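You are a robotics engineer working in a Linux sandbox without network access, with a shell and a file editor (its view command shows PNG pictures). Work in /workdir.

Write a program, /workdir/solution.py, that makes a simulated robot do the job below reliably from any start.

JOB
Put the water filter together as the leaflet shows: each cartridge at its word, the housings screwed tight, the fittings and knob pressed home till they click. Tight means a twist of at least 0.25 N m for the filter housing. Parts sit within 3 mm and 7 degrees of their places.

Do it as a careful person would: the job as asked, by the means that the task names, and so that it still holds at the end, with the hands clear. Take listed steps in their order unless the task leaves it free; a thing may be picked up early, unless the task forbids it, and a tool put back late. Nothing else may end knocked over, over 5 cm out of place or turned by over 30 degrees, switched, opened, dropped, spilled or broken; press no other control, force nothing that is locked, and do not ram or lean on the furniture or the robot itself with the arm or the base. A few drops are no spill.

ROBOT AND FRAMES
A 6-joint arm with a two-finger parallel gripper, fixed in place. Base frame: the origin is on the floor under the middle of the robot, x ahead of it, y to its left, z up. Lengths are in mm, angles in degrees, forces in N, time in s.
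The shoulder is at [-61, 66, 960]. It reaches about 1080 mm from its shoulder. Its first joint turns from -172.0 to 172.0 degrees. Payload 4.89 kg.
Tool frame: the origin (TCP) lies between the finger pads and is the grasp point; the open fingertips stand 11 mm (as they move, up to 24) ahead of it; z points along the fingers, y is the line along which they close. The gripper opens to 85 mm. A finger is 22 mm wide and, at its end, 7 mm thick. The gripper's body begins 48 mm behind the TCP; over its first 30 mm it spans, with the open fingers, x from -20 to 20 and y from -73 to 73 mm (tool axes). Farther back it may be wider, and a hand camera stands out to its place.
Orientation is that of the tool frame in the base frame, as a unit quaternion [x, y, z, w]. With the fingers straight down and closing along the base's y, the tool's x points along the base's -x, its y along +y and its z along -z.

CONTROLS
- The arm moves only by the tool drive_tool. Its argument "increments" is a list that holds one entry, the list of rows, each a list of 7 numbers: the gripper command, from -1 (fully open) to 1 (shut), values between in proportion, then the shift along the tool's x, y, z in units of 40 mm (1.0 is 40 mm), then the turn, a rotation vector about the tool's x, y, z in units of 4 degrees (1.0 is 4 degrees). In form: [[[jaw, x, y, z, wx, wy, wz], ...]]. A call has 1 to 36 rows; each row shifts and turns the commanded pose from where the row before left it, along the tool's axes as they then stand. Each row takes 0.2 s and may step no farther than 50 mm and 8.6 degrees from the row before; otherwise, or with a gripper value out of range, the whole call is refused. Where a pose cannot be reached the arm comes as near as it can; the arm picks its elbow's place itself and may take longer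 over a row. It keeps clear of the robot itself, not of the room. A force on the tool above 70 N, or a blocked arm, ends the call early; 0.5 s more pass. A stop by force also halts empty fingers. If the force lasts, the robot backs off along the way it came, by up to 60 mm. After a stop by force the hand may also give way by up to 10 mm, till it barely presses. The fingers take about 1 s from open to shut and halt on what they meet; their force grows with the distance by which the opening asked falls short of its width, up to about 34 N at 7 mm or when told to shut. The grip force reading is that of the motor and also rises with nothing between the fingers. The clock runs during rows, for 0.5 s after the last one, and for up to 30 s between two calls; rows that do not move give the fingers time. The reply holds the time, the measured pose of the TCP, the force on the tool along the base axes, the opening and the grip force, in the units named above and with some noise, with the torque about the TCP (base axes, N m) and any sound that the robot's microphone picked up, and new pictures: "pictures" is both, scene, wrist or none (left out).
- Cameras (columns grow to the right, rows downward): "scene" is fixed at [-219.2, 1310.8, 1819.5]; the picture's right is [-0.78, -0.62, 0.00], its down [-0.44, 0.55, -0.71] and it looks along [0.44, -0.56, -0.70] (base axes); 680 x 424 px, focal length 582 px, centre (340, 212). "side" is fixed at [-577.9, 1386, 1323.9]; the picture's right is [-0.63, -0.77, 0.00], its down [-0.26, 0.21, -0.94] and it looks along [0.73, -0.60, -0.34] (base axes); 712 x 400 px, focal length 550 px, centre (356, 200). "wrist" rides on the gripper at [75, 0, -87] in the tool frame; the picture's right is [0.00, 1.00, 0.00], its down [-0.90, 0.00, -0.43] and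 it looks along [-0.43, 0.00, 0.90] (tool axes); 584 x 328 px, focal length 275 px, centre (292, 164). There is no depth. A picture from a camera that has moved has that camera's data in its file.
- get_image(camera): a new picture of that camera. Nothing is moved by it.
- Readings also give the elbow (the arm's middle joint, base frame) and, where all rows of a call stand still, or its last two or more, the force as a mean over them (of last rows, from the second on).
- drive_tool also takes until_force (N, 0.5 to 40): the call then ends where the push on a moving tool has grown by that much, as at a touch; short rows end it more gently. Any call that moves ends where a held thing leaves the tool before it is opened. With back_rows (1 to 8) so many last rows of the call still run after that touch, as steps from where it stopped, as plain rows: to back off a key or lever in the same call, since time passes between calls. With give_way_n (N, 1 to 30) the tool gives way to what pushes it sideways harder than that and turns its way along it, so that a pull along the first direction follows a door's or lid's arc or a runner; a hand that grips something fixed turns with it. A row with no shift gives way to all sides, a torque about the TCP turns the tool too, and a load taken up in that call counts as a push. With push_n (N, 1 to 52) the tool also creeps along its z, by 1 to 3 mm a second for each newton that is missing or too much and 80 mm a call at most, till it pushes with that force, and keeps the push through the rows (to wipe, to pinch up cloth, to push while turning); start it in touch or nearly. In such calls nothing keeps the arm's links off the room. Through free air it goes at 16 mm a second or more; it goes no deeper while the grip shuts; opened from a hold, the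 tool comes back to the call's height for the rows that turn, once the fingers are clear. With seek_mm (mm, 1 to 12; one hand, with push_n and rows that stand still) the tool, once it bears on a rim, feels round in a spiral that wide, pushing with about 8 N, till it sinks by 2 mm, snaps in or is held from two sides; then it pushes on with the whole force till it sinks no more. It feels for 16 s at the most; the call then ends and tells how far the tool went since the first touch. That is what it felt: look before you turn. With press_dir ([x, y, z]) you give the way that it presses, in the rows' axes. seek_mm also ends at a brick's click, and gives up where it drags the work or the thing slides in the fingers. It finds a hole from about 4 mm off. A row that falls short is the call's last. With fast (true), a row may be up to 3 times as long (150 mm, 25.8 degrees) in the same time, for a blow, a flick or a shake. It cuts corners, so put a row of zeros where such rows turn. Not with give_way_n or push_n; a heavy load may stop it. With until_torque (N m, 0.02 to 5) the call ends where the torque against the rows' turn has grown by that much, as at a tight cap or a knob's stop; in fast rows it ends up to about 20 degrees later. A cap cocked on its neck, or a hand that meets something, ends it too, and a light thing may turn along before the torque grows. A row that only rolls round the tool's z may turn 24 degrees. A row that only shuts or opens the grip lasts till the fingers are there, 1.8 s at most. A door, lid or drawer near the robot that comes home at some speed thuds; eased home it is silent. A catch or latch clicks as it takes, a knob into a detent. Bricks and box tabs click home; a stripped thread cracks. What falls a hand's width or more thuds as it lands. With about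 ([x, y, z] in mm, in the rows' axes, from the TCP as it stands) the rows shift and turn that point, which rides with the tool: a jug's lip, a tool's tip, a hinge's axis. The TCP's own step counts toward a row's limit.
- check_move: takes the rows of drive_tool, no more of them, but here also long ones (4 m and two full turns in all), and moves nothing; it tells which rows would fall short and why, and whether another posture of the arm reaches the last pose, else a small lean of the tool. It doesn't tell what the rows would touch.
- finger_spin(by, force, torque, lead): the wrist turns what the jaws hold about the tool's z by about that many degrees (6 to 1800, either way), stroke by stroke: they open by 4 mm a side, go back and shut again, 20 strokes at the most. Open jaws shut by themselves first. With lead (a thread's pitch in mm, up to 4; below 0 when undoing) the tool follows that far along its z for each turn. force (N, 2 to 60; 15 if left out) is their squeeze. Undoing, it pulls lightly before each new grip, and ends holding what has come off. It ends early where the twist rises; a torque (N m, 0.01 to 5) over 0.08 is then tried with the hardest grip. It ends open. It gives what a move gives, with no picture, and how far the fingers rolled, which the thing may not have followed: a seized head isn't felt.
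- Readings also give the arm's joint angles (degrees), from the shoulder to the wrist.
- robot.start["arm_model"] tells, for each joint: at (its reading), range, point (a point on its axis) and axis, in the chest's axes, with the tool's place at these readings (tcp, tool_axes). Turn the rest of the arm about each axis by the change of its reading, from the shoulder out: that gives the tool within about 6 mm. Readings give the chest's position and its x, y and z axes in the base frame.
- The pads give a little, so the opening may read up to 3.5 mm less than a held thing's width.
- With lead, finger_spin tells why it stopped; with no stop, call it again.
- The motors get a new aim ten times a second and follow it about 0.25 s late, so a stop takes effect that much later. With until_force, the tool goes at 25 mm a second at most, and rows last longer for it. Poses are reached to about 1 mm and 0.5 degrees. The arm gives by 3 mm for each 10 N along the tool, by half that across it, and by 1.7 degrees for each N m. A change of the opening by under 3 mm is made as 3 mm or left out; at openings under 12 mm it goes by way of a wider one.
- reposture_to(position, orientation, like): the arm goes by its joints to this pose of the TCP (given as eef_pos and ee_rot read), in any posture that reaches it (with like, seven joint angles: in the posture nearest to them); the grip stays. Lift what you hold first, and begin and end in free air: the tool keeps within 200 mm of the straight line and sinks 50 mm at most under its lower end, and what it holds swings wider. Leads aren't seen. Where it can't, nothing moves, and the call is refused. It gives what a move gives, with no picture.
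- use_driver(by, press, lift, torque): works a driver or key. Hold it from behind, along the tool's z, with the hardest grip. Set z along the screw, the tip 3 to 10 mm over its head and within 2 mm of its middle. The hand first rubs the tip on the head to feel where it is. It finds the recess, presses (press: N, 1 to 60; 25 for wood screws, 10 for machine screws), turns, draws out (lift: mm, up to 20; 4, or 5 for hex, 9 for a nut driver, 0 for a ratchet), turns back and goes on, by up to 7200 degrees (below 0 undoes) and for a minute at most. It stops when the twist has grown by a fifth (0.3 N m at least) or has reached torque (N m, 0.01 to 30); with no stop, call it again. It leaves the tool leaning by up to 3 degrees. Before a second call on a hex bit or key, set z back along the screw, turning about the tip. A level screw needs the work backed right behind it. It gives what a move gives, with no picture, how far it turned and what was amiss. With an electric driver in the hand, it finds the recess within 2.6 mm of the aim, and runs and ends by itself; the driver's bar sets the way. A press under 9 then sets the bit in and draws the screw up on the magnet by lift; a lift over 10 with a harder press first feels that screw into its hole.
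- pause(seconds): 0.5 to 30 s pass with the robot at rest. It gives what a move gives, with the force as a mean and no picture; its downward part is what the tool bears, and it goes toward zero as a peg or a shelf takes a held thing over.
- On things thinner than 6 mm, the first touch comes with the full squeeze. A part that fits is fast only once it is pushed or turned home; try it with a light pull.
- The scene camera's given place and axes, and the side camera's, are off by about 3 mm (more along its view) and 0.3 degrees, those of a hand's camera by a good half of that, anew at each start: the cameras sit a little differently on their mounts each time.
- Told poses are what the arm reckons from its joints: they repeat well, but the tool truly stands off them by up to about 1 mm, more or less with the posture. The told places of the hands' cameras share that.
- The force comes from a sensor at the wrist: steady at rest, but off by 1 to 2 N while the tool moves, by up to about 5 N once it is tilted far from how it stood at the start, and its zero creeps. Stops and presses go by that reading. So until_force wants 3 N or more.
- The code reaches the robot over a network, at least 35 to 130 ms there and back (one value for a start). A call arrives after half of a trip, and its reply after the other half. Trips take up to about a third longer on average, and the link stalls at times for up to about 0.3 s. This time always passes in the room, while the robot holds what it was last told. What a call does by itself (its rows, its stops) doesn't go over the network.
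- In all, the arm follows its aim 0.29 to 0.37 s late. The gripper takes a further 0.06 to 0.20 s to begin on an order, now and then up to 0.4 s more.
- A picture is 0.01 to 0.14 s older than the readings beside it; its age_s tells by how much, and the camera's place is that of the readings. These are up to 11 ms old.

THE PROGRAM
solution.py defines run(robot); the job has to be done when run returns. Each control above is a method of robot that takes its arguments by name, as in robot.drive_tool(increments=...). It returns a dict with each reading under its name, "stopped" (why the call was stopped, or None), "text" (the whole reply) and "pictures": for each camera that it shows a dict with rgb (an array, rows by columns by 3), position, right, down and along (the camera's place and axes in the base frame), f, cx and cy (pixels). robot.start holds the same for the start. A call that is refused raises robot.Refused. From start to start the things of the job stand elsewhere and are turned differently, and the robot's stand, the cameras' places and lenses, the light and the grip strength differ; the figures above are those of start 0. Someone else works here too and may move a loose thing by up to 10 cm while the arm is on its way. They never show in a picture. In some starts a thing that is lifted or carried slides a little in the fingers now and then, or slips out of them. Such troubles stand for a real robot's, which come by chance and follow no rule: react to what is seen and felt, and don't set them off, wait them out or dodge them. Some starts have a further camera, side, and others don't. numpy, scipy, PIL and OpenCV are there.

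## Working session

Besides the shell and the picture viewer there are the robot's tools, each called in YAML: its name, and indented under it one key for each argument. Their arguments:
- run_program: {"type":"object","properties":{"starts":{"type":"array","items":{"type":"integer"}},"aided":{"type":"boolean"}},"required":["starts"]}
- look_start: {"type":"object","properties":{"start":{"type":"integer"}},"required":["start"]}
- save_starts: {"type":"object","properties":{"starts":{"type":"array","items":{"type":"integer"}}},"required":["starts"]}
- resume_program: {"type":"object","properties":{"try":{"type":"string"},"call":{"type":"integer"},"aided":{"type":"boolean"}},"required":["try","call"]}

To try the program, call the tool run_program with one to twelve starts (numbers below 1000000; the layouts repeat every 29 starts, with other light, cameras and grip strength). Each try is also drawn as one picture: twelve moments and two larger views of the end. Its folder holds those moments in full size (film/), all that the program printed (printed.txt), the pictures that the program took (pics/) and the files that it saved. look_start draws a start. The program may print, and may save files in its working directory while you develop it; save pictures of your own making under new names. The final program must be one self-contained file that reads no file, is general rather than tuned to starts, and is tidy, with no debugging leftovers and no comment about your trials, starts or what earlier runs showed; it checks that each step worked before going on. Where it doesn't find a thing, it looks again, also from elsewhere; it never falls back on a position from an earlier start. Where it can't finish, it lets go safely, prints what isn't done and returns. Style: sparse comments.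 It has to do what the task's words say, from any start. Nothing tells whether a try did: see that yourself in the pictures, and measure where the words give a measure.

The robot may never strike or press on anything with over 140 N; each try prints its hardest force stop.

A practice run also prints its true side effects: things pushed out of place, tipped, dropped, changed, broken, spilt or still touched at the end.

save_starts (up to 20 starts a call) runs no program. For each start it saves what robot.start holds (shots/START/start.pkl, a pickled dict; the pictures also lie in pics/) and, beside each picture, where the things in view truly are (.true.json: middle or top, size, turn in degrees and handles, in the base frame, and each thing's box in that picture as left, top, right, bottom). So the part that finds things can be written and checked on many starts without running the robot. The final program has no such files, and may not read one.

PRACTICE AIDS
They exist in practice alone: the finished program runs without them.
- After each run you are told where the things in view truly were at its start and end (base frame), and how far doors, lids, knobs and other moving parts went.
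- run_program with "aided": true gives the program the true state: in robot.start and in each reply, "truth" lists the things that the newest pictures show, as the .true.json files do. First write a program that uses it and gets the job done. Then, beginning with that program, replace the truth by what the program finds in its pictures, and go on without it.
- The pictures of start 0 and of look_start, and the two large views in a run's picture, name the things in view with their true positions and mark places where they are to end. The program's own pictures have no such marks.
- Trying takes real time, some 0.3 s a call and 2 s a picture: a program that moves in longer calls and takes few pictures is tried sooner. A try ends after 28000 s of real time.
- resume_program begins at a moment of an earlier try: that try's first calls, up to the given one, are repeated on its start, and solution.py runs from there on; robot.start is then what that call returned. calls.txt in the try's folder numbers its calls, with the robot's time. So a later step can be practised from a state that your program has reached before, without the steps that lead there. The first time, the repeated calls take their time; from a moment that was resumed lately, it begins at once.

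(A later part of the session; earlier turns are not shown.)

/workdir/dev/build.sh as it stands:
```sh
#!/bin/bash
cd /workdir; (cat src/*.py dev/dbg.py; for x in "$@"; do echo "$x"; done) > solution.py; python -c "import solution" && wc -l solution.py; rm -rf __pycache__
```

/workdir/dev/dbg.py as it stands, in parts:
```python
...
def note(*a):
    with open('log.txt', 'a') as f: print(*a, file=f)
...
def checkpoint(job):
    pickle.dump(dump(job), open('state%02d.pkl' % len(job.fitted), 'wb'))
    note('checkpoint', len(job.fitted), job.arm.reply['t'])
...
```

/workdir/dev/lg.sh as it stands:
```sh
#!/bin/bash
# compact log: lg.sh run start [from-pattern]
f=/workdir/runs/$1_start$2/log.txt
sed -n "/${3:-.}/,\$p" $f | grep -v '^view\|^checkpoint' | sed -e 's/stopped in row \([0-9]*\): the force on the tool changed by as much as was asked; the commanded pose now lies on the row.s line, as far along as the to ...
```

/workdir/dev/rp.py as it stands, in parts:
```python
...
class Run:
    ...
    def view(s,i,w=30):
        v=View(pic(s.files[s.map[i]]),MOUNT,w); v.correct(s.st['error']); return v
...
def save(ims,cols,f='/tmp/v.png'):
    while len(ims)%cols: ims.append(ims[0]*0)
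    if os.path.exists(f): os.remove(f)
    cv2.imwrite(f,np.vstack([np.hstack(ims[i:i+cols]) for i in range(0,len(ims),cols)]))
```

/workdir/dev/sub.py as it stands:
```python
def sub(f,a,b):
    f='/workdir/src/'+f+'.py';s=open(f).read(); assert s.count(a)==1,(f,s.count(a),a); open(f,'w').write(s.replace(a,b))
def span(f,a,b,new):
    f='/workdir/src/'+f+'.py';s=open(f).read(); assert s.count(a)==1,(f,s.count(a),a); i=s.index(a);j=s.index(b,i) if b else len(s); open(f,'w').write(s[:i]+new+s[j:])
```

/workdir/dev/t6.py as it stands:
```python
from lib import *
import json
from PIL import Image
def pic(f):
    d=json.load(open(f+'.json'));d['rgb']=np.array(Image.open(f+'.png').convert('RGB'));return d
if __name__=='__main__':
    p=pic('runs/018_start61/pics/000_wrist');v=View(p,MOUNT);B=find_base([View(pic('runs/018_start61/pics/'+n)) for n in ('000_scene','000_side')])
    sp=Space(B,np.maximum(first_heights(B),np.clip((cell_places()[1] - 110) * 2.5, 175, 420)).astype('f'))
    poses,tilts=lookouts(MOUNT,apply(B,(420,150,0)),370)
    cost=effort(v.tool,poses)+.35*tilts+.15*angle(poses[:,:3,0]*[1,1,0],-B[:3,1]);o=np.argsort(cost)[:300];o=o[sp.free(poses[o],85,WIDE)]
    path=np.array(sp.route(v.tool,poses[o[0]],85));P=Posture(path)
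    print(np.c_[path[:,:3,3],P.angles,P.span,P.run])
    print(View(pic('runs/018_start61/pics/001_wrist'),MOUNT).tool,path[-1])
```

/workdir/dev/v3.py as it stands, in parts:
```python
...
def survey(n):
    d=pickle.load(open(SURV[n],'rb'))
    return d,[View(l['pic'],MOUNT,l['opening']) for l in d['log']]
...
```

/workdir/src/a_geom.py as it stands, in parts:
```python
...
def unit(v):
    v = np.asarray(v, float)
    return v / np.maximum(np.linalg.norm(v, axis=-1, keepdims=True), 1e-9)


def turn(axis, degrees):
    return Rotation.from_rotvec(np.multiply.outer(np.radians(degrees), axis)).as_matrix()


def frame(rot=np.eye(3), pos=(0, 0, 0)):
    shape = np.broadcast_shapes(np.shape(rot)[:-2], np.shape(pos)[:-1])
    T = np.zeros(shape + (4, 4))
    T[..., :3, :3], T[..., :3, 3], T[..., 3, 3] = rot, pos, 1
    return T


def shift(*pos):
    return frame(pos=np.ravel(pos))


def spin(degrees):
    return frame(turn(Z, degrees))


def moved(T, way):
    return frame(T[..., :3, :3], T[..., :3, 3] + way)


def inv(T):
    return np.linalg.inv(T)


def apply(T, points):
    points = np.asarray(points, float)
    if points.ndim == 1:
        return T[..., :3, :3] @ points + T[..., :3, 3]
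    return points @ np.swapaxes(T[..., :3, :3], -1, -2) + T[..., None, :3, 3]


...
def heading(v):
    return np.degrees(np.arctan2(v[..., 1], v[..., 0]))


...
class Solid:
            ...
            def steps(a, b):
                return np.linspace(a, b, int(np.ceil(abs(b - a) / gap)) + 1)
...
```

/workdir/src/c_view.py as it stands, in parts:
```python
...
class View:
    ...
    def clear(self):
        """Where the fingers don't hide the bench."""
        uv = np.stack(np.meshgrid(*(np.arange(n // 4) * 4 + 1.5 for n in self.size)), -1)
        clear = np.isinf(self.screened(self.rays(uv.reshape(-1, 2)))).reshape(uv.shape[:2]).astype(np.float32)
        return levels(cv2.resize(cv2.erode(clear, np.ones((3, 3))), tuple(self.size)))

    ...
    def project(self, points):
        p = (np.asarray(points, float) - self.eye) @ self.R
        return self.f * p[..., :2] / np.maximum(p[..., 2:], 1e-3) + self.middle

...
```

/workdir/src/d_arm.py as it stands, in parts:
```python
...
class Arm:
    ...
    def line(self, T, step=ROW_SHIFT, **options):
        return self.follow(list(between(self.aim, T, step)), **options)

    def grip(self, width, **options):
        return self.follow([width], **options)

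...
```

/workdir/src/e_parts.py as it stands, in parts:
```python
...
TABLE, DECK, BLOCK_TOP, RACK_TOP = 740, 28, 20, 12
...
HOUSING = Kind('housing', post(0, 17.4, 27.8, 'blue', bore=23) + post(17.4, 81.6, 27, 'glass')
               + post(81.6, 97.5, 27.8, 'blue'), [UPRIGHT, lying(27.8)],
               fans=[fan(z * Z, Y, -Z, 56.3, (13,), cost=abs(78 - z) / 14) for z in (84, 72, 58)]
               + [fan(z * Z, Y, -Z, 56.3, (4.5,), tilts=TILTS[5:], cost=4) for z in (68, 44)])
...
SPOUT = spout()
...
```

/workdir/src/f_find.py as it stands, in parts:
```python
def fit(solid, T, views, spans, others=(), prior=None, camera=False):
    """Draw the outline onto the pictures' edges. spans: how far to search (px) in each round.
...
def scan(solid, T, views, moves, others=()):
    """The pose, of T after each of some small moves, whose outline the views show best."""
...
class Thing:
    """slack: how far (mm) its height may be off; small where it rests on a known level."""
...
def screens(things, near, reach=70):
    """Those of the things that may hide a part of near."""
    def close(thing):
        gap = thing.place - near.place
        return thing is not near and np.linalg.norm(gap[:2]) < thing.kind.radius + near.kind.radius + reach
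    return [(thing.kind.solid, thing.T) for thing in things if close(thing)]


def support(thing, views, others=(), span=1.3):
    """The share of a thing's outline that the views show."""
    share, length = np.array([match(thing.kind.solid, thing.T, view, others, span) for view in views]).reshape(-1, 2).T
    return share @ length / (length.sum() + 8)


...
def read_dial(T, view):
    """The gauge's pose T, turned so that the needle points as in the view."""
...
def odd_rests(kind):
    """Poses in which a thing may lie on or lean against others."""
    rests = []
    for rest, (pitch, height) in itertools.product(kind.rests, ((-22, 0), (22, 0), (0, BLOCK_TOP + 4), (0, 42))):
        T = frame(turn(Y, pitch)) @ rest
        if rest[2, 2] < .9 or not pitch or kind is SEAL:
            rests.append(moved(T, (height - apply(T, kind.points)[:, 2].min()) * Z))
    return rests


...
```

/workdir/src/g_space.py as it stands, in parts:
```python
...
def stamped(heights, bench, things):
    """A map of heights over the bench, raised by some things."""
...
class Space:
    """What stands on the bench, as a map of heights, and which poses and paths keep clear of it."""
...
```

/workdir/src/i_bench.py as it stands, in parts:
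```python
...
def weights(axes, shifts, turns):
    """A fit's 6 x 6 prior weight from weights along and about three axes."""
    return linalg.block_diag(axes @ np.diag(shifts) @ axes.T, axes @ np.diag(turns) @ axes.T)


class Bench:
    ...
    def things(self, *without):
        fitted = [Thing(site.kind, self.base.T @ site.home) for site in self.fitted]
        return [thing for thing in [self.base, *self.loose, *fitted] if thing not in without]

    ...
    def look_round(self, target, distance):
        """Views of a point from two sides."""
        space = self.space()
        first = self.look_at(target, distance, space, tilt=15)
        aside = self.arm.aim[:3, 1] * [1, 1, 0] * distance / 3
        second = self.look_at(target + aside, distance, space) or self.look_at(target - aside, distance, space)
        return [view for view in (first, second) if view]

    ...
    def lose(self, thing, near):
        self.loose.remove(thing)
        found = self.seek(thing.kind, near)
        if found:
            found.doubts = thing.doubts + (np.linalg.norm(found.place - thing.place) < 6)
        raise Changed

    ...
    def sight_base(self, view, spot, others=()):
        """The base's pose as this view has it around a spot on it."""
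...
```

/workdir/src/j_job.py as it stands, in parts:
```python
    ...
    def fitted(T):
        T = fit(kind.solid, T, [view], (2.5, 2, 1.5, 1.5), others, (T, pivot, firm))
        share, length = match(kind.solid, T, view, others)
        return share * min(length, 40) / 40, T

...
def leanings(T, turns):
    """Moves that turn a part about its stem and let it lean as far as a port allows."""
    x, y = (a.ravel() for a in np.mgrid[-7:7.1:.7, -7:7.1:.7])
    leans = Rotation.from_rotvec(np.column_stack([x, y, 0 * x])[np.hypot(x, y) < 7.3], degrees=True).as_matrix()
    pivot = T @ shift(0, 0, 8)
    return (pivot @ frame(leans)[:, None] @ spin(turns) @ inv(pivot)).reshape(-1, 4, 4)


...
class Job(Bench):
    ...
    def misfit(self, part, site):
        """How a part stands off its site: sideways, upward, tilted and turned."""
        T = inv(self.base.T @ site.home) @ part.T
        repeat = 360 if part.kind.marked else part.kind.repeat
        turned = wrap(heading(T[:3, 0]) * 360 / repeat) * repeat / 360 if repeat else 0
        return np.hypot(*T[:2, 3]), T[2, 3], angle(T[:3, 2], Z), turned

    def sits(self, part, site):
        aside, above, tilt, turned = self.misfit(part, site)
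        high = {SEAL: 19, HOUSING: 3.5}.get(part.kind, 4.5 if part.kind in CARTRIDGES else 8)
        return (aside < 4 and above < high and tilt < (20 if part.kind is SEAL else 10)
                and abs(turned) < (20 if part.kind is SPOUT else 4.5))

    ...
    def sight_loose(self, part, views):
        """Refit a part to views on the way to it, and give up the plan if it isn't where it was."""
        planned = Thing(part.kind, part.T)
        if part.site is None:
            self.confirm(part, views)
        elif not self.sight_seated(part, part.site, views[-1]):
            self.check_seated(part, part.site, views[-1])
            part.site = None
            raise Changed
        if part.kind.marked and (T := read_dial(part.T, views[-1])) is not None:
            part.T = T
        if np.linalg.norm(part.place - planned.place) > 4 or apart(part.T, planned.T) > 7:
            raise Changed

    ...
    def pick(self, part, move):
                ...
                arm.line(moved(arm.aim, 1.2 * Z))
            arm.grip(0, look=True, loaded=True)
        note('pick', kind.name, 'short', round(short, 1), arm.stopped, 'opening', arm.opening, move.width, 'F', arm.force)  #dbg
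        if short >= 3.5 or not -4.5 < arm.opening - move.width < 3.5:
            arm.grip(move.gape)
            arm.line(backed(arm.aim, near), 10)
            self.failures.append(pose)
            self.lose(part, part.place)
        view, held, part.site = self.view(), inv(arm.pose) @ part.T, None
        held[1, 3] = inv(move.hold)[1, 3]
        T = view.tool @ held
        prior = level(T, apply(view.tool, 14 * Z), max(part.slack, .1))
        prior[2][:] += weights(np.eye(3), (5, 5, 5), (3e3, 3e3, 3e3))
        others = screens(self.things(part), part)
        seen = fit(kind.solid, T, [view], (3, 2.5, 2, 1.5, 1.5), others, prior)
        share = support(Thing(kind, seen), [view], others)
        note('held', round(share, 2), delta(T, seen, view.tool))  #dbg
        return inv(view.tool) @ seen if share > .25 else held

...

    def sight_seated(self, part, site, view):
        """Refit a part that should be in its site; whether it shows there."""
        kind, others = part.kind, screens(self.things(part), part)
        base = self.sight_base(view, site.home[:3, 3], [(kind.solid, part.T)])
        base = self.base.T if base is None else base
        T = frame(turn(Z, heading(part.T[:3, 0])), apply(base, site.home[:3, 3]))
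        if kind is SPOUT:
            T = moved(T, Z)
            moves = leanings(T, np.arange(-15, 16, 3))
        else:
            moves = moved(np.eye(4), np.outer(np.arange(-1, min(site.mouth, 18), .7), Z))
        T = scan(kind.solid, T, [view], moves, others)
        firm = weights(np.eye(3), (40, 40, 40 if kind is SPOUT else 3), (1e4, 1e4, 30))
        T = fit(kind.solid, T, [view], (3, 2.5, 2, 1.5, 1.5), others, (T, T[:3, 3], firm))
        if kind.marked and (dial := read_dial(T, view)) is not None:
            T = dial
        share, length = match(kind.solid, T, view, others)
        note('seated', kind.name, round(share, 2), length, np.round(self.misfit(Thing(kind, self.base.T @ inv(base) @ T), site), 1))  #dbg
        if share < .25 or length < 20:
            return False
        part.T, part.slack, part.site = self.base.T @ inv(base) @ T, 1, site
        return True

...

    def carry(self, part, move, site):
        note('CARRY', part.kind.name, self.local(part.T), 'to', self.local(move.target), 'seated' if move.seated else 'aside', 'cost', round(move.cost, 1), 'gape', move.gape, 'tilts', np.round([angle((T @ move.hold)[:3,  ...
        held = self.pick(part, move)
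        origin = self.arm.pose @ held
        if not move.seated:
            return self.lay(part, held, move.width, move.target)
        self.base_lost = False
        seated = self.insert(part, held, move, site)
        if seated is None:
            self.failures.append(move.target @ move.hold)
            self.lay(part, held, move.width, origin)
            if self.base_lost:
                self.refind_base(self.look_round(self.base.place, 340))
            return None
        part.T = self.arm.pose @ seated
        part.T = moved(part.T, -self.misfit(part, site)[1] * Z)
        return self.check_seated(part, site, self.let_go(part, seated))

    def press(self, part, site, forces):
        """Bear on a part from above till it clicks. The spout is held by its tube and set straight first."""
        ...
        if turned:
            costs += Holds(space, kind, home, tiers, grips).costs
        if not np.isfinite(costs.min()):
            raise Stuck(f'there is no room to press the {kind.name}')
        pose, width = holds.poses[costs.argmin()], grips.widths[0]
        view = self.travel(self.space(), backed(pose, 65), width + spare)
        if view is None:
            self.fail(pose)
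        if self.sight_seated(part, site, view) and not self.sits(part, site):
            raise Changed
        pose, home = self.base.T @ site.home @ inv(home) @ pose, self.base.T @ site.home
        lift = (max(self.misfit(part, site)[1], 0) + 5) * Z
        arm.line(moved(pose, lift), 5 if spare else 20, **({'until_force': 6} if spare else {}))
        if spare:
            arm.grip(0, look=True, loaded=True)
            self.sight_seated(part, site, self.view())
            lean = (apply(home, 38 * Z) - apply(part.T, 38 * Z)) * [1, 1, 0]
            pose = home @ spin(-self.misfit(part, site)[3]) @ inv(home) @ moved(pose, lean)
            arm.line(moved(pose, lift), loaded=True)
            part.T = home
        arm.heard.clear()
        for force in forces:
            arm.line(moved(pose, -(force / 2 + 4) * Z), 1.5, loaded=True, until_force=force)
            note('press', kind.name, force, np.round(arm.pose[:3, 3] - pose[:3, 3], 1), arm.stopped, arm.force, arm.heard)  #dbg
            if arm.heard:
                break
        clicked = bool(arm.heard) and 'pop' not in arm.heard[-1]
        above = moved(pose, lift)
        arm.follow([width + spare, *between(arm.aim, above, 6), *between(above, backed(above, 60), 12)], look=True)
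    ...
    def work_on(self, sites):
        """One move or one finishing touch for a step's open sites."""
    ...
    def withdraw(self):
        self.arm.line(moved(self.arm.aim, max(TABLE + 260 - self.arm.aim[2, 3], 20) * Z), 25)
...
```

```bash
cd /workdir/dev; cat > /tmp/ed.py <<'E'
from sub import *
span('j_job','    def sight_seated(','    def carry(self','''    def sight_seated(self, part, site, views):
        """Refit a part that should be in its site; whether it shows there."""
        kind, others = part.kind, screens(self.things(part), part)
        base = self.sight_base(views[-1], site.home[:3, 3], [(kind.solid, part.T)])
        base = self.base.T if base is None else base
        T = frame(turn(Z, heading(part.T[:3, 0])), apply(base, site.home[:3, 3]))
        if kind is SPOUT:
            T = moved(T, Z)
            moves = leanings(T, np.arange(-18, 19, 3))
        else:
            moves = moved(np.eye(4), np.outer(np.arange(-1, min(site.mouth, 18), .7), Z))
        T = scan(kind.solid, T, views, moves, others)
        firm = weights(np.eye(3), (40, 40, 40 if kind is SPOUT else 3), (1e4, 1e4, 30))
        T = fit(kind.solid, T, views, (3, 2.5, 2, 1.5, 1.5), others, (T, T[:3, 3], firm))
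        if kind.marked and (dial := read_dial(T, views[-1])) is not None:
            T = dial
        share = support(Thing(kind, T), views, others)
        note('seated', kind.name, round(share, 2), len(views), np.round(self.misfit(Thing(kind, self.base.T @ inv(base) @ T), site), 1))  #dbg
        if share < .23:
            return False
        part.T, part.slack, part.site = self.base.T @ inv(base) @ T, 1, site
        return True

    def check_seated(self, part, site, view):
        """Make sure that a part stands in its site. One view doesn't tell the spout's lean from its turn."""
        if part.kind is not SPOUT and self.sight_seated(part, site, [view]):
            return
        views = [view] * (part.kind is SPOUT) + self.look_round(part.place, 170 + part.kind.radius)
        if not views or not self.sight_seated(part, site, views):
            self.lose(part, part.place)

    def still_seated(self, part, site, view):
        """Give up the plan unless a part sits in its site as it did."""
        if part.kind is SPOUT:
            before = self.base.T
            self.sight_base(view, site.home[:3, 3], [(SPOUT.solid, part.T)])
            part.T = self.base.T @ inv(before) @ part.T
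            shown = support(part, [view], screens(self.things(), part), 3) > .2
        else:
            shown = self.sight_seated(part, site, [view])
        if not shown and not part.doubts:
            part.doubts = 1
            self.check_seated(part, site, view)
            raise Changed

''')
sub('j_job','''        elif not self.sight_seated(part, part.site, views[-1]):
            self.check_seated(part, part.site, views[-1])
            part.site = None
            raise Changed
''','''        else:
            self.still_seated(part, part.site, views[-1])
''')
span('j_job','''        if self.sight_seated(part, site, view) and not self.sits(part, site):
            raise Changed
        pose, home =''','        arm.heard.clear()','''        self.still_seated(part, site, view)
        if not self.sits(part, site):
            raise Changed
        pose, home = self.base.T @ site.home @ inv(home) @ pose, self.base.T @ site.home
        lift = (max(self.misfit(part, site)[1], 0) + 5) * Z
        if kind is SPOUT:
            along_pads = unit(np.cross(pose[:3, 1], Z))
            lean = along_pads * (along_pads @ (apply(part.T, 38 * Z) - apply(home, 38 * Z)))
            arm.line(moved(pose, lift + lean), 5, until_force=6)
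            arm.grip(0, loaded=True)
            pose, part.T = home @ spin(-turned) @ inv(home) @ pose, home
            note('spout gripped', arm.opening, arm.force, lean, turned)  #dbg
        arm.line(moved(pose, lift), 20, loaded=kind is SPOUT)
''')
sub('j_job','''        if self.sight_seated(part, site, view) and not self.sits(part, site):
            raise Changed
        turned, tight''','''        self.still_seated(part, site, view)
        if not self.sits(part, site):
            raise Changed
        turned, tight''')
sub('j_job',"inv(arm.pose) @ part.T, None\n","inv(arm.pose) @ part.T, None\n        part.doubts = 0\n")
sub('f_find','''    rests = []
    for rest, (pitch''','''    rests = [shift(0, 0, DECK + 1)]
    for rest, (pitch''')
E
python /tmp/ed.py
cat > e12.py <<'E'


class Trial(Job):
    def space(self, *without):
        ghosts = [Thing(s.kind, self.base.T @ s.home @ shift(0, 0, -6 * (s.kind is HOUSING))) for st in self.steps[2:-1] for s in st] if self.extent else []
        heights = stamped(np.maximum(self.strange, self.cover), self.frame, self.things(*without) + ghosts)
        return Space(self.frame, heights, self.failures)


def run(robot):
    job = Trial(robot)
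    job.extent = None
    job.survey(); checkpoint(job)
    job.extent = [Thing(thing.kind, thing.T) for thing in job.things()]
    site = job.steps[-1][0]
    try:
        for _ in range(7):
            if not job.fitted:
                with contextlib.suppress(Changed): job.work_on([site])
        if job.fitted and int(os.getcwd().split('start')[-1]) in (63, 81):
            part = Thing(SPOUT, job.base.T @ site.home @ spin(12)); job.loose.append(part); job.fitted.clear()
            job.still_seated = lambda *a: None
            b = job.base.T
            job.press(part, site, (10,))
            note('turn test', job.misfit(part, site), heading((inv(b) @ job.base.T)[:3, 0]))
    except (Stuck, Changed) as e: note('END', repr(e))
    job.withdraw()
E
./build.sh "$(cat e12.py)"
```

```text
2293 solution.pyTraceback (most recent call last):
  File "/tmp/ed.py", line 1, in <module>
    from sub import *
ModuleNotFoundError: No module named 'sub'
```

run_program:
  starts: [63,66,68,73,81,84]

```text
start 63: the program ran to its end; ended at 139 s after 38 calls; force stops 0; side effects: none; picture: runs/025_start63/film.png
truly, at the start (base frame, mm): filter base middle [442.0, -525.0, 767.0], turned 179.0 degrees; housing seal middle [491.0, -374.0, 755.0], turned 176.0 degrees; silt cartridge middle [649.0, -652.0, 783.0], turned 141.0 degrees; housing seal middle [403.0, -368.0, 755.0], turned 176.0 degrees; carbon cartridge middle [626.0, -362.0, 783.0], turned 174.0 degrees; housing seal middle [315.0, -362.0, 755.0], turned 176.0 degrees; mineral cartridge middle [668.0, -544.0, 783.0], turned 29.0 degrees; link tube middle [76.0, -579.0, 763.0], turned 167.0 degrees; link tube middle [169.0, -704.0, 763.0], turned 110.0 degrees; filter housing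 middle [731.0, -385.0, 768.0], turned 137.0 degrees; filter housing middle [768.0, -548.0, 768.0], turned 123.0 degrees; filter housing middle [755.0, -695.0, 768.0], turned -120.0 degrees; inlet elbow middle [123.0, -548.0, 748.0], turned 5.0 degrees; drain stopper middle [236.0, -694.0, 748.0], turned -166.0 degrees; pressure gauge middle [360.0, -680.0, 758.0], turned -143.0 degrees; filter spout middle [91.0, -473.0, 755.0], turned 10.0 degrees
truly, at the end (base frame, mm): filter base middle [442.0, -525.0, 767.0], turned 179.0 degrees; housing seal middle [491.0, -374.0, 755.0], turned 176.0 degrees; silt cartridge middle [649.0, -652.0, 783.0], turned 141.0 degrees; housing seal middle [403.0, -368.0, 755.0], turned 176.0 degrees; carbon cartridge middle [626.0, -362.0, 783.0], turned 174.0 degrees; housing seal middle [315.0, -362.0, 755.0], turned 176.0 degrees; mineral cartridge middle [668.0, -544.0, 783.0], turned 29.0 degrees; link tube middle [76.0, -579.0, 763.0], turned 167.0 degrees; link tube middle [169.0, -704.0, 763.0], turned 110.0 degrees; filter housing middle [731.0, -385.0, 768.0], turned 137.0 degrees; filter housing middle [768.0, -548.0, 768.0], turned 123.0 degrees; filter housing middle [755.0, -695.0, 768.0], turned -120.0 degrees; inlet elbow middle [123.0, -548.0, 748.0], turned 5.0 degrees; drain stopper middle [236.0, -694.0, 748.0], turned -166.0 degrees; pressure gauge middle [360.0, -680.0, 758.0], turned -143.0 degrees; filter spout middle [288.0, -484.0, 832.0], turned -89.0 degrees

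start 66: the program ran to its end; ended at 129 s after 40 calls; force stops 0; side effects: none; picture: runs/025_start66/film.png
truly, at the start (base frame, mm): filter base middle [509.0, -579.0, 767.0], turned 180.0 degrees; housing seal middle [607.0, -431.0, 755.0], turned 174.0 degrees; silt cartridge middle [587.0, -725.0, 783.0], turned 23.0 degrees; housing seal middle [520.0, -422.0, 755.0], turned 174.0 degrees; carbon cartridge middle [732.0, -484.0, 783.0], turned 63.0 degrees; housing seal middle [432.0, -413.0, 755.0], turned 174.0 degrees; mineral cartridge middle [702.0, -596.0, 783.0], turned -162.0 degrees; link tube middle [114.0, -544.0, 763.0], turned 117.0 degrees; link tube middle [306.0, -721.0, 763.0], turned -127.0 degrees; filter housing middle [820.0, -436.0, 768.0], turned -111.0 degrees; filter housing middle [811.0, -563.0, 768.0], turned -87.0 degrees; filter housing middle [733.0, -703.0, 768.0], turned 53.0 degrees; inlet elbow middle [412.0, -700.0, 748.0], turned 41.0 degrees; drain stopper middle [136.0, -490.0, 748.0], turned -29.0 degrees; pressure gauge middle [127.0, -704.0, 758.0], turned 58.0 degrees; filter spout middle [329.0, -455.0, 749.0], turned -69.0 degrees
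truly, at the end (base frame, mm): filter base middle [509.0, -579.0, 767.0], turned 180.0 degrees; housing seal middle [607.0, -431.0, 755.0], turned 174.0 degrees; silt cartridge middle [587.0, -725.0, 783.0], turned 23.0 degrees; housing seal middle [520.0, -422.0, 755.0], turned 174.0 degrees; carbon cartridge middle [732.0, -484.0, 783.0], turned 63.0 degrees; housing seal middle [432.0, -413.0, 755.0], turned 174.0 degrees; mineral cartridge middle [702.0, -596.0, 783.0], turned -162.0 degrees; link tube middle [114.0, -544.0, 763.0], turned 117.0 degrees; link tube middle [306.0, -721.0, 763.0], turned -127.0 degrees; filter housing middle [820.0, -436.0, 768.0], turned -111.0 degrees; filter housing middle [811.0, -563.0, 768.0], turned -87.0 degrees; filter housing middle [733.0, -703.0, 768.0], turned 53.0 degrees; inlet elbow middle [412.0, -700.0, 748.0], turned 41.0 degrees; drain stopper middle [136.0, -490.0, 748.0], turned -29.0 degrees; pressure gauge middle [127.0, -704.0, 758.0], turned 58.0 degrees; filter spout middle [381.0, -511.0, 832.0], turned 178.0 degrees

start 68: the program ran to its end; ended at 110 s after 32 calls; force stops 0; side effects: none; picture: runs/025_start68/film.png
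truly, at the start (base frame, mm): filter base middle [394.0, -457.0, 767.0], turned 178.0 degrees; housing seal middle [526.0, -311.0, 755.0], turned -174.0 degrees; silt cartridge middle [627.0, -593.0, 783.0], turned -150.0 degrees; housing seal middle [438.0, -320.0, 755.0], turned -174.0 degrees; carbon cartridge middle [603.0, -425.0, 783.0], turned -78.0 degrees; housing seal middle [351.0, -329.0, 755.0], turned -174.0 degrees; mineral cartridge middle [545.0, -578.0, 783.0], turned 180.0 degrees; link tube middle [44.0, -382.0, 763.0], turned -86.0 degrees; link tube middle [184.0, -629.0, 763.0], turned -128.0 degrees; filter housing middle [684.0, -345.0, 768.0], turned 7.0 degrees; filter housing middle [732.0, -466.0, 768.0], turned 152.0 degrees; filter housing middle [713.0, -610.0, 768.0], turned -90.0 degrees; inlet elbow middle [140.0, -292.0, 748.0], turned -47.0 degrees; drain stopper middle [242.0, -276.0, 748.0], turned -150.0 degrees; pressure gauge middle [74.0, -514.0, 758.0], turned -42.0 degrees; filter spout middle [337.0, -586.0, 749.0], turned -56.0 degrees
truly, at the end (base frame, mm): filter base middle [394.0, -457.0, 767.0], turned 178.0 degrees; housing seal middle [526.0, -311.0, 755.0], turned -174.0 degrees; silt cartridge middle [627.0, -593.0, 783.0], turned -150.0 degrees; housing seal middle [438.0, -320.0, 755.0], turned -174.0 degrees; carbon cartridge middle [603.0, -425.0, 783.0], turned -78.0 degrees; housing seal middle [351.0, -329.0, 755.0], turned -174.0 degrees; mineral cartridge middle [545.0, -578.0, 783.0], turned 180.0 degrees; link tube middle [44.0, -382.0, 763.0], turned -86.0 degrees; link tube middle [184.0, -629.0, 763.0], turned -128.0 degrees; filter housing middle [684.0, -345.0, 768.0], turned 7.0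 degrees; filter housing middle [732.0, -466.0, 768.0], turned 152.0 degrees; filter housing middle [713.0, -610.0, 768.0], turned -90.0 degrees; inlet elbow middle [140.0, -292.0, 748.0], turned -47.0 degrees; drain stopper middle [242.0, -276.0, 748.0], turned -150.0 degrees; pressure gauge middle [74.0, -514.0, 758.0], turned -42.0 degrees; filter spout middle [244.0, -399.0, 832.0], turned -128.0 degrees

start 73: the program crashed; ended at 135 s after 41 calls; force stops 0; side effects: purifier spout is still touched; picture: runs/025_start73/film.png
truly, at the start (base frame, mm): filter base middle [478.0, 453.0, 767.0], turned -93.0 degrees; housing seal middle [328.0, 559.0, 755.0], turned -97.0 degrees; silt cartridge middle [622.0, 589.0, 783.0], turned -149.0 degrees; housing seal middle [318.0, 472.0, 755.0], turned -97.0 degrees; carbon cartridge middle [399.0, 698.0, 783.0], turned 167.0 degrees; housing seal middle [307.0, 385.0, 755.0], turned -97.0 degrees; mineral cartridge middle [562.0, 676.0, 783.0], turned -127.0 degrees; link tube middle [605.0, 433.0, 763.0], turned 52.0 degrees; link tube middle [714.0, 107.0, 763.0], turned -73.0 degrees; filter housing middle [391.0, 775.0, 768.0], turned -10.0 degrees; filter housing middle [475.0, 747.0, 789.0], turned -90.0 degrees; filter housing middle [680.0, 755.0, 768.0], turned -29.0 degrees; inlet elbow middle [415.0, 45.0, 748.0], turned 147.0 degrees; drain stopper middle [472.0, 108.0, 748.0], turned 169.0 degrees; pressure gauge middle [299.0, 295.0, 758.0], turned 83.0 degrees; filter spout middle [645.0, 242.0, 749.0], turned -141.0 degrees
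truly, at the end (base frame, mm): filter base middle [477.0, 453.0, 767.0], turned -93.0 degrees; housing seal middle [328.0, 559.0, 755.0], turned -97.0 degrees; silt cartridge middle [622.0, 589.0, 783.0], turned -149.0 degrees; housing seal middle [318.0, 472.0, 755.0], turned -97.0 degrees; carbon cartridge middle [399.0, 698.0, 783.0], turned 167.0 degrees; housing seal middle [307.0, 385.0, 755.0], turned -97.0 degrees; mineral cartridge middle [562.0, 676.0, 783.0], turned -127.0 degrees; link tube middle [605.0, 433.0, 763.0], turned 52.0 degrees; link tube middle [714.0, 107.0, 763.0], turned -73.0 degrees; filter housing middle [391.0, 775.0, 768.0], turned -10.0 degrees; filter housing middle [475.0, 747.0, 789.0], turned -90.0 degrees; filter housing middle [680.0, 755.0, 768.0], turned -29.0 degrees; inlet elbow middle [415.0, 45.0, 748.0], turned 147.0 degrees; drain stopper middle [472.0, 108.0, 748.0], turned 169.0 degrees; pressure gauge middle [299.0, 295.0, 758.0], turned 83.0 degrees; filter spout middle [410.0, 321.0, 832.0], turned -81.0 degrees
Traceback (most recent call last):
  File "solution.py", line 2285, in run
    with contextlib.suppress(Changed): job.work_on([site])
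                                       ~~~~~~~~~~~^^^^^^^^
  File "solution.py", line 2195, in work_on
    if self.finish(part, site):
       ~~~~~~~~~~~^^^^^^^^^^^^
  File "solution.py", line 2183, in finish
    site.clicked = self.press(part, site, (26, 38, 46)) or site.clicked
                   ~~~~~~~~~~^^^^^^^^^^^^^^^^^^^^^^^^^^
  File "solution.py", line 2111, in press
    arm.line(moved(pose, -(force / 2 + 4) * Z), 1.5, loaded=True, until_force=force)
    ~~~~~~~~^^^^^^^^^^^^^^^^^^^^^^^^^^^^^^^^^^^^^^^^^^^^^^^^^^^^^^^^^^^^^^^^^^^^^^^^
  File "solution.py", line 694, in line
    return self.follow(list(between(self.aim, T, step)), **options)
           ~~~~~~~~~~~^^^^^^^^^^^^^^^^^^^^^^^^^^^^^^^^^^^^^^^^^^^^^
  File "solution.py", line 678, in follow
    self.read(self.robot.drive_tool(increments=[rows[first:last]], **shown, **options))
              ~~~~~~~~~~~~~~~~~~~~~^^^^^^^^^^^^^^^^^^^^^^^^^^^^^^^^^^^^^^^^^^^^^^^^^^^
Refused: 46 is not a number from 0.5 to 40

start 81: the program crashed; ended at 176 s after 52 calls; force stops 0; side effects: purifier spout is still touched; picture: runs/025_start81/film.png
truly, at the start (base frame, mm): filter base middle [410.0, -527.0, 767.0], turned -180.0 degrees; housing seal middle [503.0, -387.0, 755.0], turned -177.0 degrees; silt cartridge middle [682.0, -694.0, 783.0], turned -171.0 degrees; housing seal middle [415.0, -391.0, 755.0], turned -177.0 degrees; carbon cartridge middle [620.0, -397.0, 783.0], turned -31.0 degrees; housing seal middle [327.0, -395.0, 755.0], turned -177.0 degrees; mineral cartridge middle [582.0, -658.0, 783.0], turned 158.0 degrees; link tube middle [388.0, -664.0, 763.0], turned -115.0 degrees; link tube middle [50.0, -583.0, 763.0], turned -39.0 degrees; filter housing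 middle [719.0, -408.0, 768.0], turned 109.0 degrees; filter housing middle [674.0, -527.0, 768.0], turned 167.0 degrees; filter housing middle [681.0, -618.0, 789.0], turned 178.0 degrees; inlet elbow middle [283.0, -665.0, 748.0], turned -106.0 degrees; drain stopper middle [180.0, -694.0, 748.0], turned 83.0 degrees; pressure gauge middle [254.0, -351.0, 758.0], turned 166.0 degrees; filter spout middle [123.0, -363.0, 749.0], turned 139.0 degrees
truly, at the end (base frame, mm): filter base middle [410.0, -527.0, 767.0], turned 180.0 degrees; housing seal middle [503.0, -387.0, 755.0], turned -177.0 degrees; silt cartridge middle [682.0, -694.0, 783.0], turned -171.0 degrees; housing seal middle [415.0, -391.0, 755.0], turned -177.0 degrees; carbon cartridge middle [620.0, -397.0, 783.0], turned -31.0 degrees; housing seal middle [327.0, -395.0, 755.0], turned -177.0 degrees; mineral cartridge middle [582.0, -658.0, 783.0], turned 158.0 degrees; link tube middle [388.0, -664.0, 763.0], turned -115.0 degrees; link tube middle [50.0, -583.0, 763.0], turned -39.0 degrees; filter housing middle [719.0, -408.0, 768.0], turned 109.0 degrees; filter housing middle [674.0, -527.0, 768.0], turned 167.0 degrees; filter housing middle [681.0, -618.0, 789.0], turned 178.0 degrees; inlet elbow middle [283.0, -665.0, 748.0], turned -106.0 degrees; drain stopper middle [180.0, -694.0, 748.0], turned 83.0 degrees; pressure gauge middle [254.0, -351.0, 758.0], turned 166.0 degrees; filter spout middle [275.0, -467.0, 832.0], turned -166.0 degrees
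Traceback (most recent call last):
  File "solution.py", line 2285, in run
    with contextlib.suppress(Changed): job.work_on([site])
                                       ~~~~~~~~~~~^^^^^^^^
  File "solution.py", line 2195, in work_on
    if self.finish(part, site):
       ~~~~~~~~~~~^^^^^^^^^^^^
  File "solution.py", line 2183, in finish
    site.clicked = self.press(part, site, (26, 38, 46)) or site.clicked
                   ~~~~~~~~~~^^^^^^^^^^^^^^^^^^^^^^^^^^
  File "solution.py", line 2111, in press
    arm.line(moved(pose, -(force / 2 + 4) * Z), 1.5, loaded=True, until_force=force)
    ~~~~~~~~^^^^^^^^^^^^^^^^^^^^^^^^^^^^^^^^^^^^^^^^^^^^^^^^^^^^^^^^^^^^^^^^^^^^^^^^
  File "solution.py", line 694, in line
    return self.follow(list(between(self.aim, T, step)), **options)
           ~~~~~~~~~~~^^^^^^^^^^^^^^^^^^^^^^^^^^^^^^^^^^^^^^^^^^^^^
  File "solution.py", line 678, in follow
    self.read(self.robot.drive_tool(increments=[rows[first:last]], **shown, **options))
              ~~~~~~~~~~~~~~~~~~~~~^^^^^^^^^^^^^^^^^^^^^^^^^^^^^^^^^^^^^^^^^^^^^^^^^^^
Refused: 46 is not a number from 0.5 to 40

start 84: the program crashed; ended at 123 s after 36 calls; force stops 0; side effects: purifier spout is still touched; picture: runs/025_start84/film.png
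truly, at the start (base frame, mm): filter base middle [415.0, 519.0, 767.0], turned -89.0 degrees; housing seal middle [261.0, 631.0, 755.0], turned -91.0 degrees; silt cartridge middle [537.0, 699.0, 783.0], turned -116.0 degrees; housing seal middle [260.0, 543.0, 755.0], turned -91.0 degrees; carbon cartridge middle [304.0, 729.0, 783.0], turned -86.0 degrees; housing seal middle [258.0, 455.0, 755.0], turned -91.0 degrees; mineral cartridge middle [545.0, 608.0, 783.0], turned -94.0 degrees; link tube middle [491.0, 166.0, 763.0], turned -125.0 degrees; link tube middle [249.0, 351.0, 763.0], turned 91.0 degrees; filter housing middle [266.0, 815.0, 789.0], turned -109.0 degrees; filter housing middle [433.0, 839.0, 768.0], turned -76.0 degrees; filter housing middle [575.0, 799.0, 768.0], turned -131.0 degrees; inlet elbow middle [572.0, 530.0, 748.0], turned -156.0 degrees; drain stopper middle [581.0, 334.0, 748.0], turned 155.0 degrees; pressure gauge middle [561.0, 452.0, 758.0], turned -122.0 degrees; filter spout middle [288.0, 240.0, 749.0], turned -168.0 degrees
truly, at the end (base frame, mm): filter base middle [415.0, 519.0, 767.0], turned -89.0 degrees; housing seal middle [261.0, 631.0, 755.0], turned -91.0 degrees; silt cartridge middle [537.0, 699.0, 783.0], turned -116.0 degrees; housing seal middle [260.0, 543.0, 755.0], turned -91.0 degrees; carbon cartridge middle [304.0, 729.0, 783.0], turned -86.0 degrees; housing seal middle [258.0, 455.0, 755.0], turned -91.0 degrees; mineral cartridge middle [545.0, 608.0, 783.0], turned -94.0 degrees; link tube middle [491.0, 166.0, 763.0], turned -125.0 degrees; link tube middle [249.0, 351.0, 763.0], turned 91.0 degrees; filter housing middle [266.0, 815.0, 789.0], turned -109.0 degrees; filter housing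 middle [433.0, 839.0, 768.0], turned -76.0 degrees; filter housing middle [575.0, 799.0, 768.0], turned -131.0 degrees; inlet elbow middle [572.0, 530.0, 748.0], turned -156.0 degrees; drain stopper middle [581.0, 334.0, 748.0], turned 155.0 degrees; pressure gauge middle [561.0, 452.0, 758.0], turned -122.0 degrees; filter spout middle [354.0, 396.0, 832.0], turned -98.0 degrees
Traceback (most recent call last):
  File "solution.py", line 2285, in run
    with contextlib.suppress(Changed): job.work_on([site])
                                       ~~~~~~~~~~~^^^^^^^^
  File "solution.py", line 2195, in work_on
    if self.finish(part, site):
       ~~~~~~~~~~~^^^^^^^^^^^^
  File "solution.py", line 2183, in finish
    site.clicked = self.press(part, site, (26, 38, 46)) or site.clicked
                   ~~~~~~~~~~^^^^^^^^^^^^^^^^^^^^^^^^^^
  File "solution.py", line 2111, in press
    arm.line(moved(pose, -(force / 2 + 4) * Z), 1.5, loaded=True, until_force=force)
    ~~~~~~~~^^^^^^^^^^^^^^^^^^^^^^^^^^^^^^^^^^^^^^^^^^^^^^^^^^^^^^^^^^^^^^^^^^^^^^^^
  File "solution.py", line 694, in line
    return self.follow(list(between(self.aim, T, step)), **options)
           ~~~~~~~~~~~^^^^^^^^^^^^^^^^^^^^^^^^^^^^^^^^^^^^^^^^^^^^^
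  File "solution.py", line 678, in follow
    self.read(self.robot.drive_tool(increments=[rows[first:last]], **shown, **options))
              ~~~~~~~~~~~~~~~~~~~~~^^^^^^^^^^^^^^^^^^^^^^^^^^^^^^^^^^^^^^^^^^^^^^^^^^^
Refused: 46 is not a number from 0.5 to 40
```

```bash
cd /workdir; for s in 63 66 68 73 81 84; do echo == $s; W=150 dev/lg.sh 025 $s 'CARRY' | grep -v '^base\|^confirm\|^bring\|^pick'; done
```

```text
== 63
CARRY spout ([295. , -12.7, 24.8]), tilt, 101.2, yaw, -11.7) to ([345.9, -98.7, 12.3]), tilt, 94.1, yaw, 90.0) aside cost 23.5 gape 33.6 tilts [20. 26
held 0.59 [1. -0.1 0.3][-0. -0.1 -0.2]
load spout 0.7 [0.2 0.1 0.1][-0.3 0.1 0.1] slid 0.69 [2. 0.1 -2.4][-0.3 0.3 0.1] 
CARRY spout ([344.7, -98.8, 12.3]), tilt, 94.1, yaw, 89.5) to ([130., -42., 28.]), tilt, 0.0, yaw, 90.0) seated cost 15.5 gape 20.8 tilts [34. 60.]
held 0.59 [-0.3 0. -0.2][0.3 -0. -0.5]
load spout 0.51 [0. -0. 0.][-0. 0. 0.1] slid 0.58 [-0.1 -0.2 -0.1][0. 7.9 0.3] 
insert spout 0 0
in 4.3 F@10 [-1.2 -0.7 1.2] []
seated spout 0.48 132 [0.9 1.1 7. 105. ]
CARRY spout ([129.3, -41.4, 29.1]), tilt, 7.0, yaw, 105.0) to ([130., -42., 28.]), tilt, 0.0, yaw, 0.0) seated cost 3.7 gape 26.8 tilts [7. 0.]
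seated spout 0.53 83 [0.7 1. 5.9 93.2]
CARRY spout ([129.5, -42.5, 29. ]), tilt, 5.9, yaw, 93.2) to ([130., -42., 28.]), tilt, 0.0, yaw, 0.0) seated cost 3.3 gape 26.8 tilts [6. 0.]
seated spout 0.56 64 [0.6 1. 4.1 90.5]
CARRY spout ([130.1, -42.6, 29. ]), tilt, 4.1, yaw, 90.5) to ([130., -42., 28.]), tilt, 0.0, yaw, -0.0) seated cost 3.3 gape 26.8 tilts [4. 0.]
seated spout 0.57 67 [0.8 1. 5.2 90.7]
seated spout 0.49 76 [0.7 1. 5.7 81.4]
CARRY spout ([129.6, -42.7, 29. ]), tilt, 5.7, yaw, 81.4) to ([130., -42., 28.]), tilt, 0.0, yaw, -0.0) seated cost 3.5 gape 26.8 tilts [6. 0.]
seated spout 0.65 69 [1. 1.1 7.7 93. ]
CARRY spout ([129.1, -42.3, 29.1]), tilt, 7.7, yaw, 93.0) to ([130., -42., 28.]), tilt, 0.0, yaw, 0.0) seated cost 3.2 gape 26.8 tilts [8. 0.]
seated spout 0.65 71 [0.7 1. 4.8 87.9]
== 66
CARRY spout ([236.8, -157.8, 12.3]), tilt, 94.1, yaw, 133.4) to ([130., -42., 28.]), tilt, 0.0, yaw, -45.0) seated cost 12.6 gape 26.8 tilts [34. 60.]
held 0.45 [-0.2 -0.3 -0.1][-0.1 0.1 0.2]
load spout 0.5 [-0.1 0. -0. ][0. 0.1 -0.1] slid 0.58 [4.7 0. -1.1][0.1 -8.9 -0.2] 
insert spout 0 0
feel 12.5 sunk 1.0 [-2.21 1.23 6.17]
in 3.7 F@5 [0.4 0.2 1.5] []
seated spout 0.47 147 [0.9 1.1 6.9 -40. ]
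CARRY spout ([129.8, -41.1, 29.1]), tilt, 6.9, yaw, -40.0) to ([130., -42., 28.]), tilt, 0.0, yaw, 0.0) seated cost 3.6 gape 26.8 tilts [7. 0.]
seated spout 0.66 76 [0.8 1. 5.7 -41.9]
CARRY spout ([129.3, -41.8, 29. ]), tilt, 5.7, yaw, -41.9) to ([130., -42., 28.]), tilt, 0.0, yaw, -0.0) seated cost 3.4 gape 26.8 tilts [6. 0.]
seated spout 0.7 66 [0.8 1. 5.5 -39.9]
CARRY spout ([129.7, -41.2, 29. ]), tilt, 5.5, yaw, -39.9) to ([130., -42., 28.]), tilt, 0.0, yaw, -0.0) seated cost 3.4 gape 26.8 tilts [6. 0.]
seated spout 0.56 79 [0.7 1. 5.6 -45.1]
seated spout 0.64 75 [0.6 1. 4.2 -37.2]
CARRY spout ([129.7, -41.5, 29. ]), tilt, 4.2, yaw, -37.2) to ([130., -42., 28.]), tilt, 0.0, yaw, 0.0) seated cost 3.3 gape 26.8 tilts [4. 0.]
seated spout 0.6 64 [0.8 1. 6.1 -41.8]
CARRY spout ([129.2, -41.9, 29. ]), tilt, 6.1, yaw, -41.8) to ([130., -42., 28.]), tilt, 0.0, yaw, -0.0) seated cost 3.4 gape 26.8 tilts [6. 0.]
seated spout 0.66 66 [0.8 1. 5.3 -40.2]
CARRY spout ([129.7, -41.3, 29. ]), tilt, 5.3, yaw, -40.2) to ([130., -42., 28.]), tilt, 0.0, yaw, -0.0) seated cost 3.4 gape 26.8 tilts [5. 0.]
seated spout 0.54 72 [0.9 1. 7.3 -44. ]
seated spout 0.56 65 [0.8 1. 7.1 -43.2]
held 0.57 [0. -0.3 -0. ][0.6 0.1 -0.6]
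load spout 0.6 [0.1 -0. 0.1][-0. 0.2 -0.2] slid 0.56 [1.6 0. -3.5][0.1 0.3 -0.4] 
insert spout 0 0
in 0.7 None [-0.2 0.8 3.8] []
seated spout 0.79 69 [0.8 1. 5.8 -1.6]
== 68
CARRY spout ([117.1, 113.9, 12.3]), tilt, 94.1, yaw, 148.2) to ([130., -42., 28.]), tilt, 0.0, yaw, 45.0) seated cost 13.8 gape 26.8 tilts [34. 60.]
held 0.65 [0.7 0.1 0.5][-0. 0. 0.]
load spout 0.56 [0.2 -0.1 0.1][-0.1 -0.1 0.2] slid 0.58 [3.2 -0. -3.2][-0.2 -6.8 0.3] 
insert spout 0 0
feel 9.0 sunk 3.1 [0.14 0.48 0.04]
in 1.2 F@3 [0.1 -0.1 1.9] []
seated spout 0.43 139 [0.9 1.1 7.2 51.3]
CARRY spout ([129.1, -41.9, 29.1]), tilt, 7.2, yaw, 51.3) to ([130., -42., 28.]), tilt, 0.0, yaw, -0.0) seated cost 3.3 gape 26.8 tilts [7. 0.]
seated spout 0.31 78 [0.9 1. 6.6 65.7]
CARRY spout ([129.1, -41.7, 29. ]), tilt, 6.6, yaw, 65.7) to ([130., -42., 28.]), tilt, 0.0, yaw, -0.0) seated cost 2.6 gape 26.8 tilts [7. 0.]
seated spout 0.51 69 [0.6 1. 4.2 53.8]
CARRY spout ([129.6, -42.4, 29. ]), tilt, 4.2, yaw, 53.8) to ([130., -42., 28.]), tilt, 0.0, yaw, 0.0) seated cost 3.3 gape 26.8 tilts [4. 0.]
seated spout 0.5 68 [0.9 1. 6.1 49.5]
seated spout 0.29 63 [0.1 1. 1. 59.3]
CARRY spout ([129.9, -42. , 29. ]), tilt, 1.0, yaw, 59.3) to ([130., -42., 28.]), tilt, 0.0, yaw, 0.0) seated cost 2.7 gape 26.8 tilts [1. 0.]
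seated spout 0.5 76 [0.6 1. 4.4 53.1]
CARRY spout ([129.7, -42.5, 29. ]), tilt, 4.4, yaw, 53.1) to ([130., -42., 28.]), tilt, 0.0, yaw, -0.0) seated cost 3.3 gape 26.8 tilts [4. 0.]
seated spout 0.48 67 [0.9 1. 6.4 46.8]
CARRY spout ([129.2, -42.3, 29. ]), tilt, 6.4, yaw, 46.8) to ([130., -42., 28.]), tilt, 0.0, yaw, -0.0) seated cost 3.5 gape 26.8 tilts [6. 0.]
seated spout 0.43 66 [0.9 1.1 7. 58.2]
== 73
CARRY spout ([138. , 187.4, 12.3]), tilt, 94.1, yaw, -25.8) to ([295.9, 252. , 12.3]), tilt, 94.1, yaw, -135.0) aside cost 17.4 gape 26.8 tilts [4. 4.
held 0.61 [-1. 0. 0.][0.1 0.1 0.4]
load spout 0.52 [-0.1 -0.2 -0. ][-0.2 0. -0.3] slid 0.54 [-0.3 -0.4 0.5][-1.4 2. -0.2] 
CARRY spout ([296.4, 252.7, 12.3]), tilt, 94.1, yaw, -135.4) to ([130., -42., 28.]), tilt, 0.0, yaw, -0.0) seated cost 9.7 gape 26.8 tilts [34. 60.]
held 0.64 [-0.1 0. -0. ][0.4 0.2 0.4]
load spout 0.59 [-0.3 0.1 -0.2][0.8 0. 0.3] slid 0.63 [2.9 -0.2 0.3][-0.1 6.4 0.9] 
insert spout 0 0
in 1.4 F@10 [0. 0. 1.3] []
seated spout 0.61 154 [0.8 1. 6. 8.7]
seated spout 0.52 132 [0.6 1. 5.7 0.4]
seated spout 0.44 84 [0.5 1. 4. -8.1]
press spout 26 [2.5 -1.4 3. ] F@10 [5.5 -0.3 0. ] [heard: snap]
seated spout 0.53 137 [0. 1. 0.7 11.9]
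seated spout 0.59 142 [0. 1. 0.8 11.7]
seated spout 0.67 61 [0.3 1.2 0.7 12.6]
press spout 26 [0. 1.7 5.2] F@8 [0.7 0.9 0.2] []
press spout 38 [0.1 1.8 1.1] F@13 [2.2 0.3 0.3] []
== 81
CARRY knob ([208.6, -138.9, -0. ]), tilt, 0.0, yaw, -0.0) to ([-55.6, 134.4, 0. ]), tilt, 0.0, yaw, 75.0) aside cost 2.2 gape 43.9 tilts [0. 0.]
held 0.7 [0.2 -0.7 0. ][-0. 0. -0.]
load knob 0.85 [0.1 -0.2 0.1][-0.3 -0.1 -0. ] slid 0.89 [0.1 -0.5 0.6][-0.6 -0.1 -0. ] 
CARRY spout ([221.2, -162.3, 12.3]), tilt, 94.1, yaw, -19.1) to ([292. , -187.2, 12.3]), tilt, 94.1, yaw, 135.0) aside cost 14.7 gape 26.8 tilts [4. 4
held 0.62 [1.4 -0.8 0.1][0. -0.2 -0.2]
load spout 0.5 [0.2 -0. 0.1][0. -0.2 0.1] slid 0.45 [2.2 -0. -6.8][-0.1 -17.1 0.2] 
CARRY spout ([291.7, -187.3, 12.3]), tilt, 94.1, yaw, 134.1) to ([130., -42., 28.]), tilt, 0.0, yaw, -0.0) seated cost 6.8 gape 26.8 tilts [42. 52.]
held 0.57 [0.2 -0.7 0.1][0.7 -0. -0.7]
load spout 0.62 [0.1 -0.1 0.1][-0. -0. 0.] slid 0.63 [0.3 -0.1 0.3][-0. -1.1 0.1] 
insert spout 0 0
in 1.2 None [0.5 0.8 4.4] []
seated spout 0.56 114 [0.9 1. 7.1 10.7]
seated spout 0.54 115 [0.8 1.1 7. 21.8]
CARRY spout ([129.3, -41.5, 29.1]), tilt, 7.0, yaw, 21.8) to ([130., -42., 28.]), tilt, 0.0, yaw, 0.0) seated cost 3.2 gape 26.8 tilts [7. 0.]
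seated spout 0.41 82 [0.6 1. 3.5 8.7]
seated spout 0.6 146 [0.9 1.1 7. 5.1]
seated spout 0.51 66 [0.8 1. 6. -10.1]
press spout 26 [-3.3 -1.9 4.2] F@9 [-0.4 0.4 1.3] [heard: snap]
seated spout 0.61 144 [0.2 1. 1.2 13.1]
seated spout 0.55 140 [0. 1. 0.9 13.8]
seated spout 0.66 61 [0.2 1.1 0.7 13.8]
press spout 26 [1.4 -0.2 5.3] F@8 [2.9 3.2 1.9] []
press spout 38 [1.1 -0.3 1.4] F@12 [3.3 4.3 2. ] []
== 84
CARRY spout ([227.2, -89.3, 12.3]), tilt, 94.1, yaw, -56.2) to ([312. , -177.2, 12.3]), tilt, 94.1, yaw, 135.0) aside cost 20.7 gape 26.8 tilts [4. 4.
held 0.67 [-0.5 0.7 0. ][0. 0.1 0.2]
load spout 0.53 [-0.3 -0.2 -0.2][-0.1 0.1 0.1] slid 0.56 [-0.5 -0.4 -0.6][-1.2 0.9 0.4] 
CARRY spout ([312.5, -177.8, 12.3]), tilt, 94.1, yaw, 134.8) to ([130., -42., 28.]), tilt, 0.0, yaw, -0.0) seated cost 11.8 gape 20.8 tilts [42. 52.]
held 0.56 [0.1 -0.2 0.1][-0.2 -0. 0.3]
load spout 0.57 [0.2 -0.1 0.1][0.1 0.2 -0.1] slid 0.56 [-1.4 0. -1.1][0.1 3.7 -0.1] 
insert spout 0 0
in 0.7 None [-0.8 0.3 3.7] []
seated spout 0.52 152 [0.8 1. 5.7 9.6]
seated spout 0.47 128 [0.3 1. 2.9 -2.7]
seated spout 0.46 77 [0.5 1. 3.7 10.7]
press spout 26 [0.3 -2.6 5. ] F@9 [-1.2 -4.9 0.3] []
press spout 38 [0.3 -2.5 2.5] F@11 [-1.9 -6.2 -0.2] []
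```

```bash
cd /workdir/dev; grep '^view' ../runs/025_start63/log.txt | tail -9; grep '^view' ../runs/025_start68/log.txt | tail -9; python - <<'E'
from rp import *
r=Run('025',63); n=max(r.map)
ims=[]
for i in range(n-5,n+1):
    v=r.view(i,27); c=v.project(apply(r.base,(150,-42,120))).astype(int)
    x=int(np.clip(c[0]-100,0,384));y=int(np.clip(c[1]-100,0,128))
    im=cv2.resize(v.rgb[y:y+200,x:x+200,::-1],None,fx=1.8,fy=1.8,interpolation=cv2.INTER_CUBIC).copy();cv2.putText(im,str(i),(3,14),0,.5,(0,255,255),1);ims.append(im)
save(ims,3)
E
```

```text
view 22 [  99. -471.  770.] 108.0
view 23 [ 315. -457.  843.] 112.4
view 24 [ 316. -365.  875.] 120.8
view 25 [ 272. -468.  993.] 126.7
view 26 [ 276. -496.  993.] 129.0
view 27 [ 293. -497.  995.] 131.1
view 28 [ 284. -492.  935.] 133.3
view 29 [ 282. -496.  994.] 135.6
view 30 [ 266. -495.  992.] 137.8
view 16 [ 249. -425.  845.] 77.0
view 17 [ 180. -488.  875.] 89.8
view 18 [ 222. -396.  993.] 95.4
view 19 [ 224. -391.  992.] 97.7
view 20 [ 238. -409.  996.] 100.0
view 21 [ 234. -402.  934.] 102.2
view 22 [ 244. -399.  996.] 104.3
view 23 [ 240. -411.  996.] 106.5
view 24 [ 229. -404.  994.] 108.9
```

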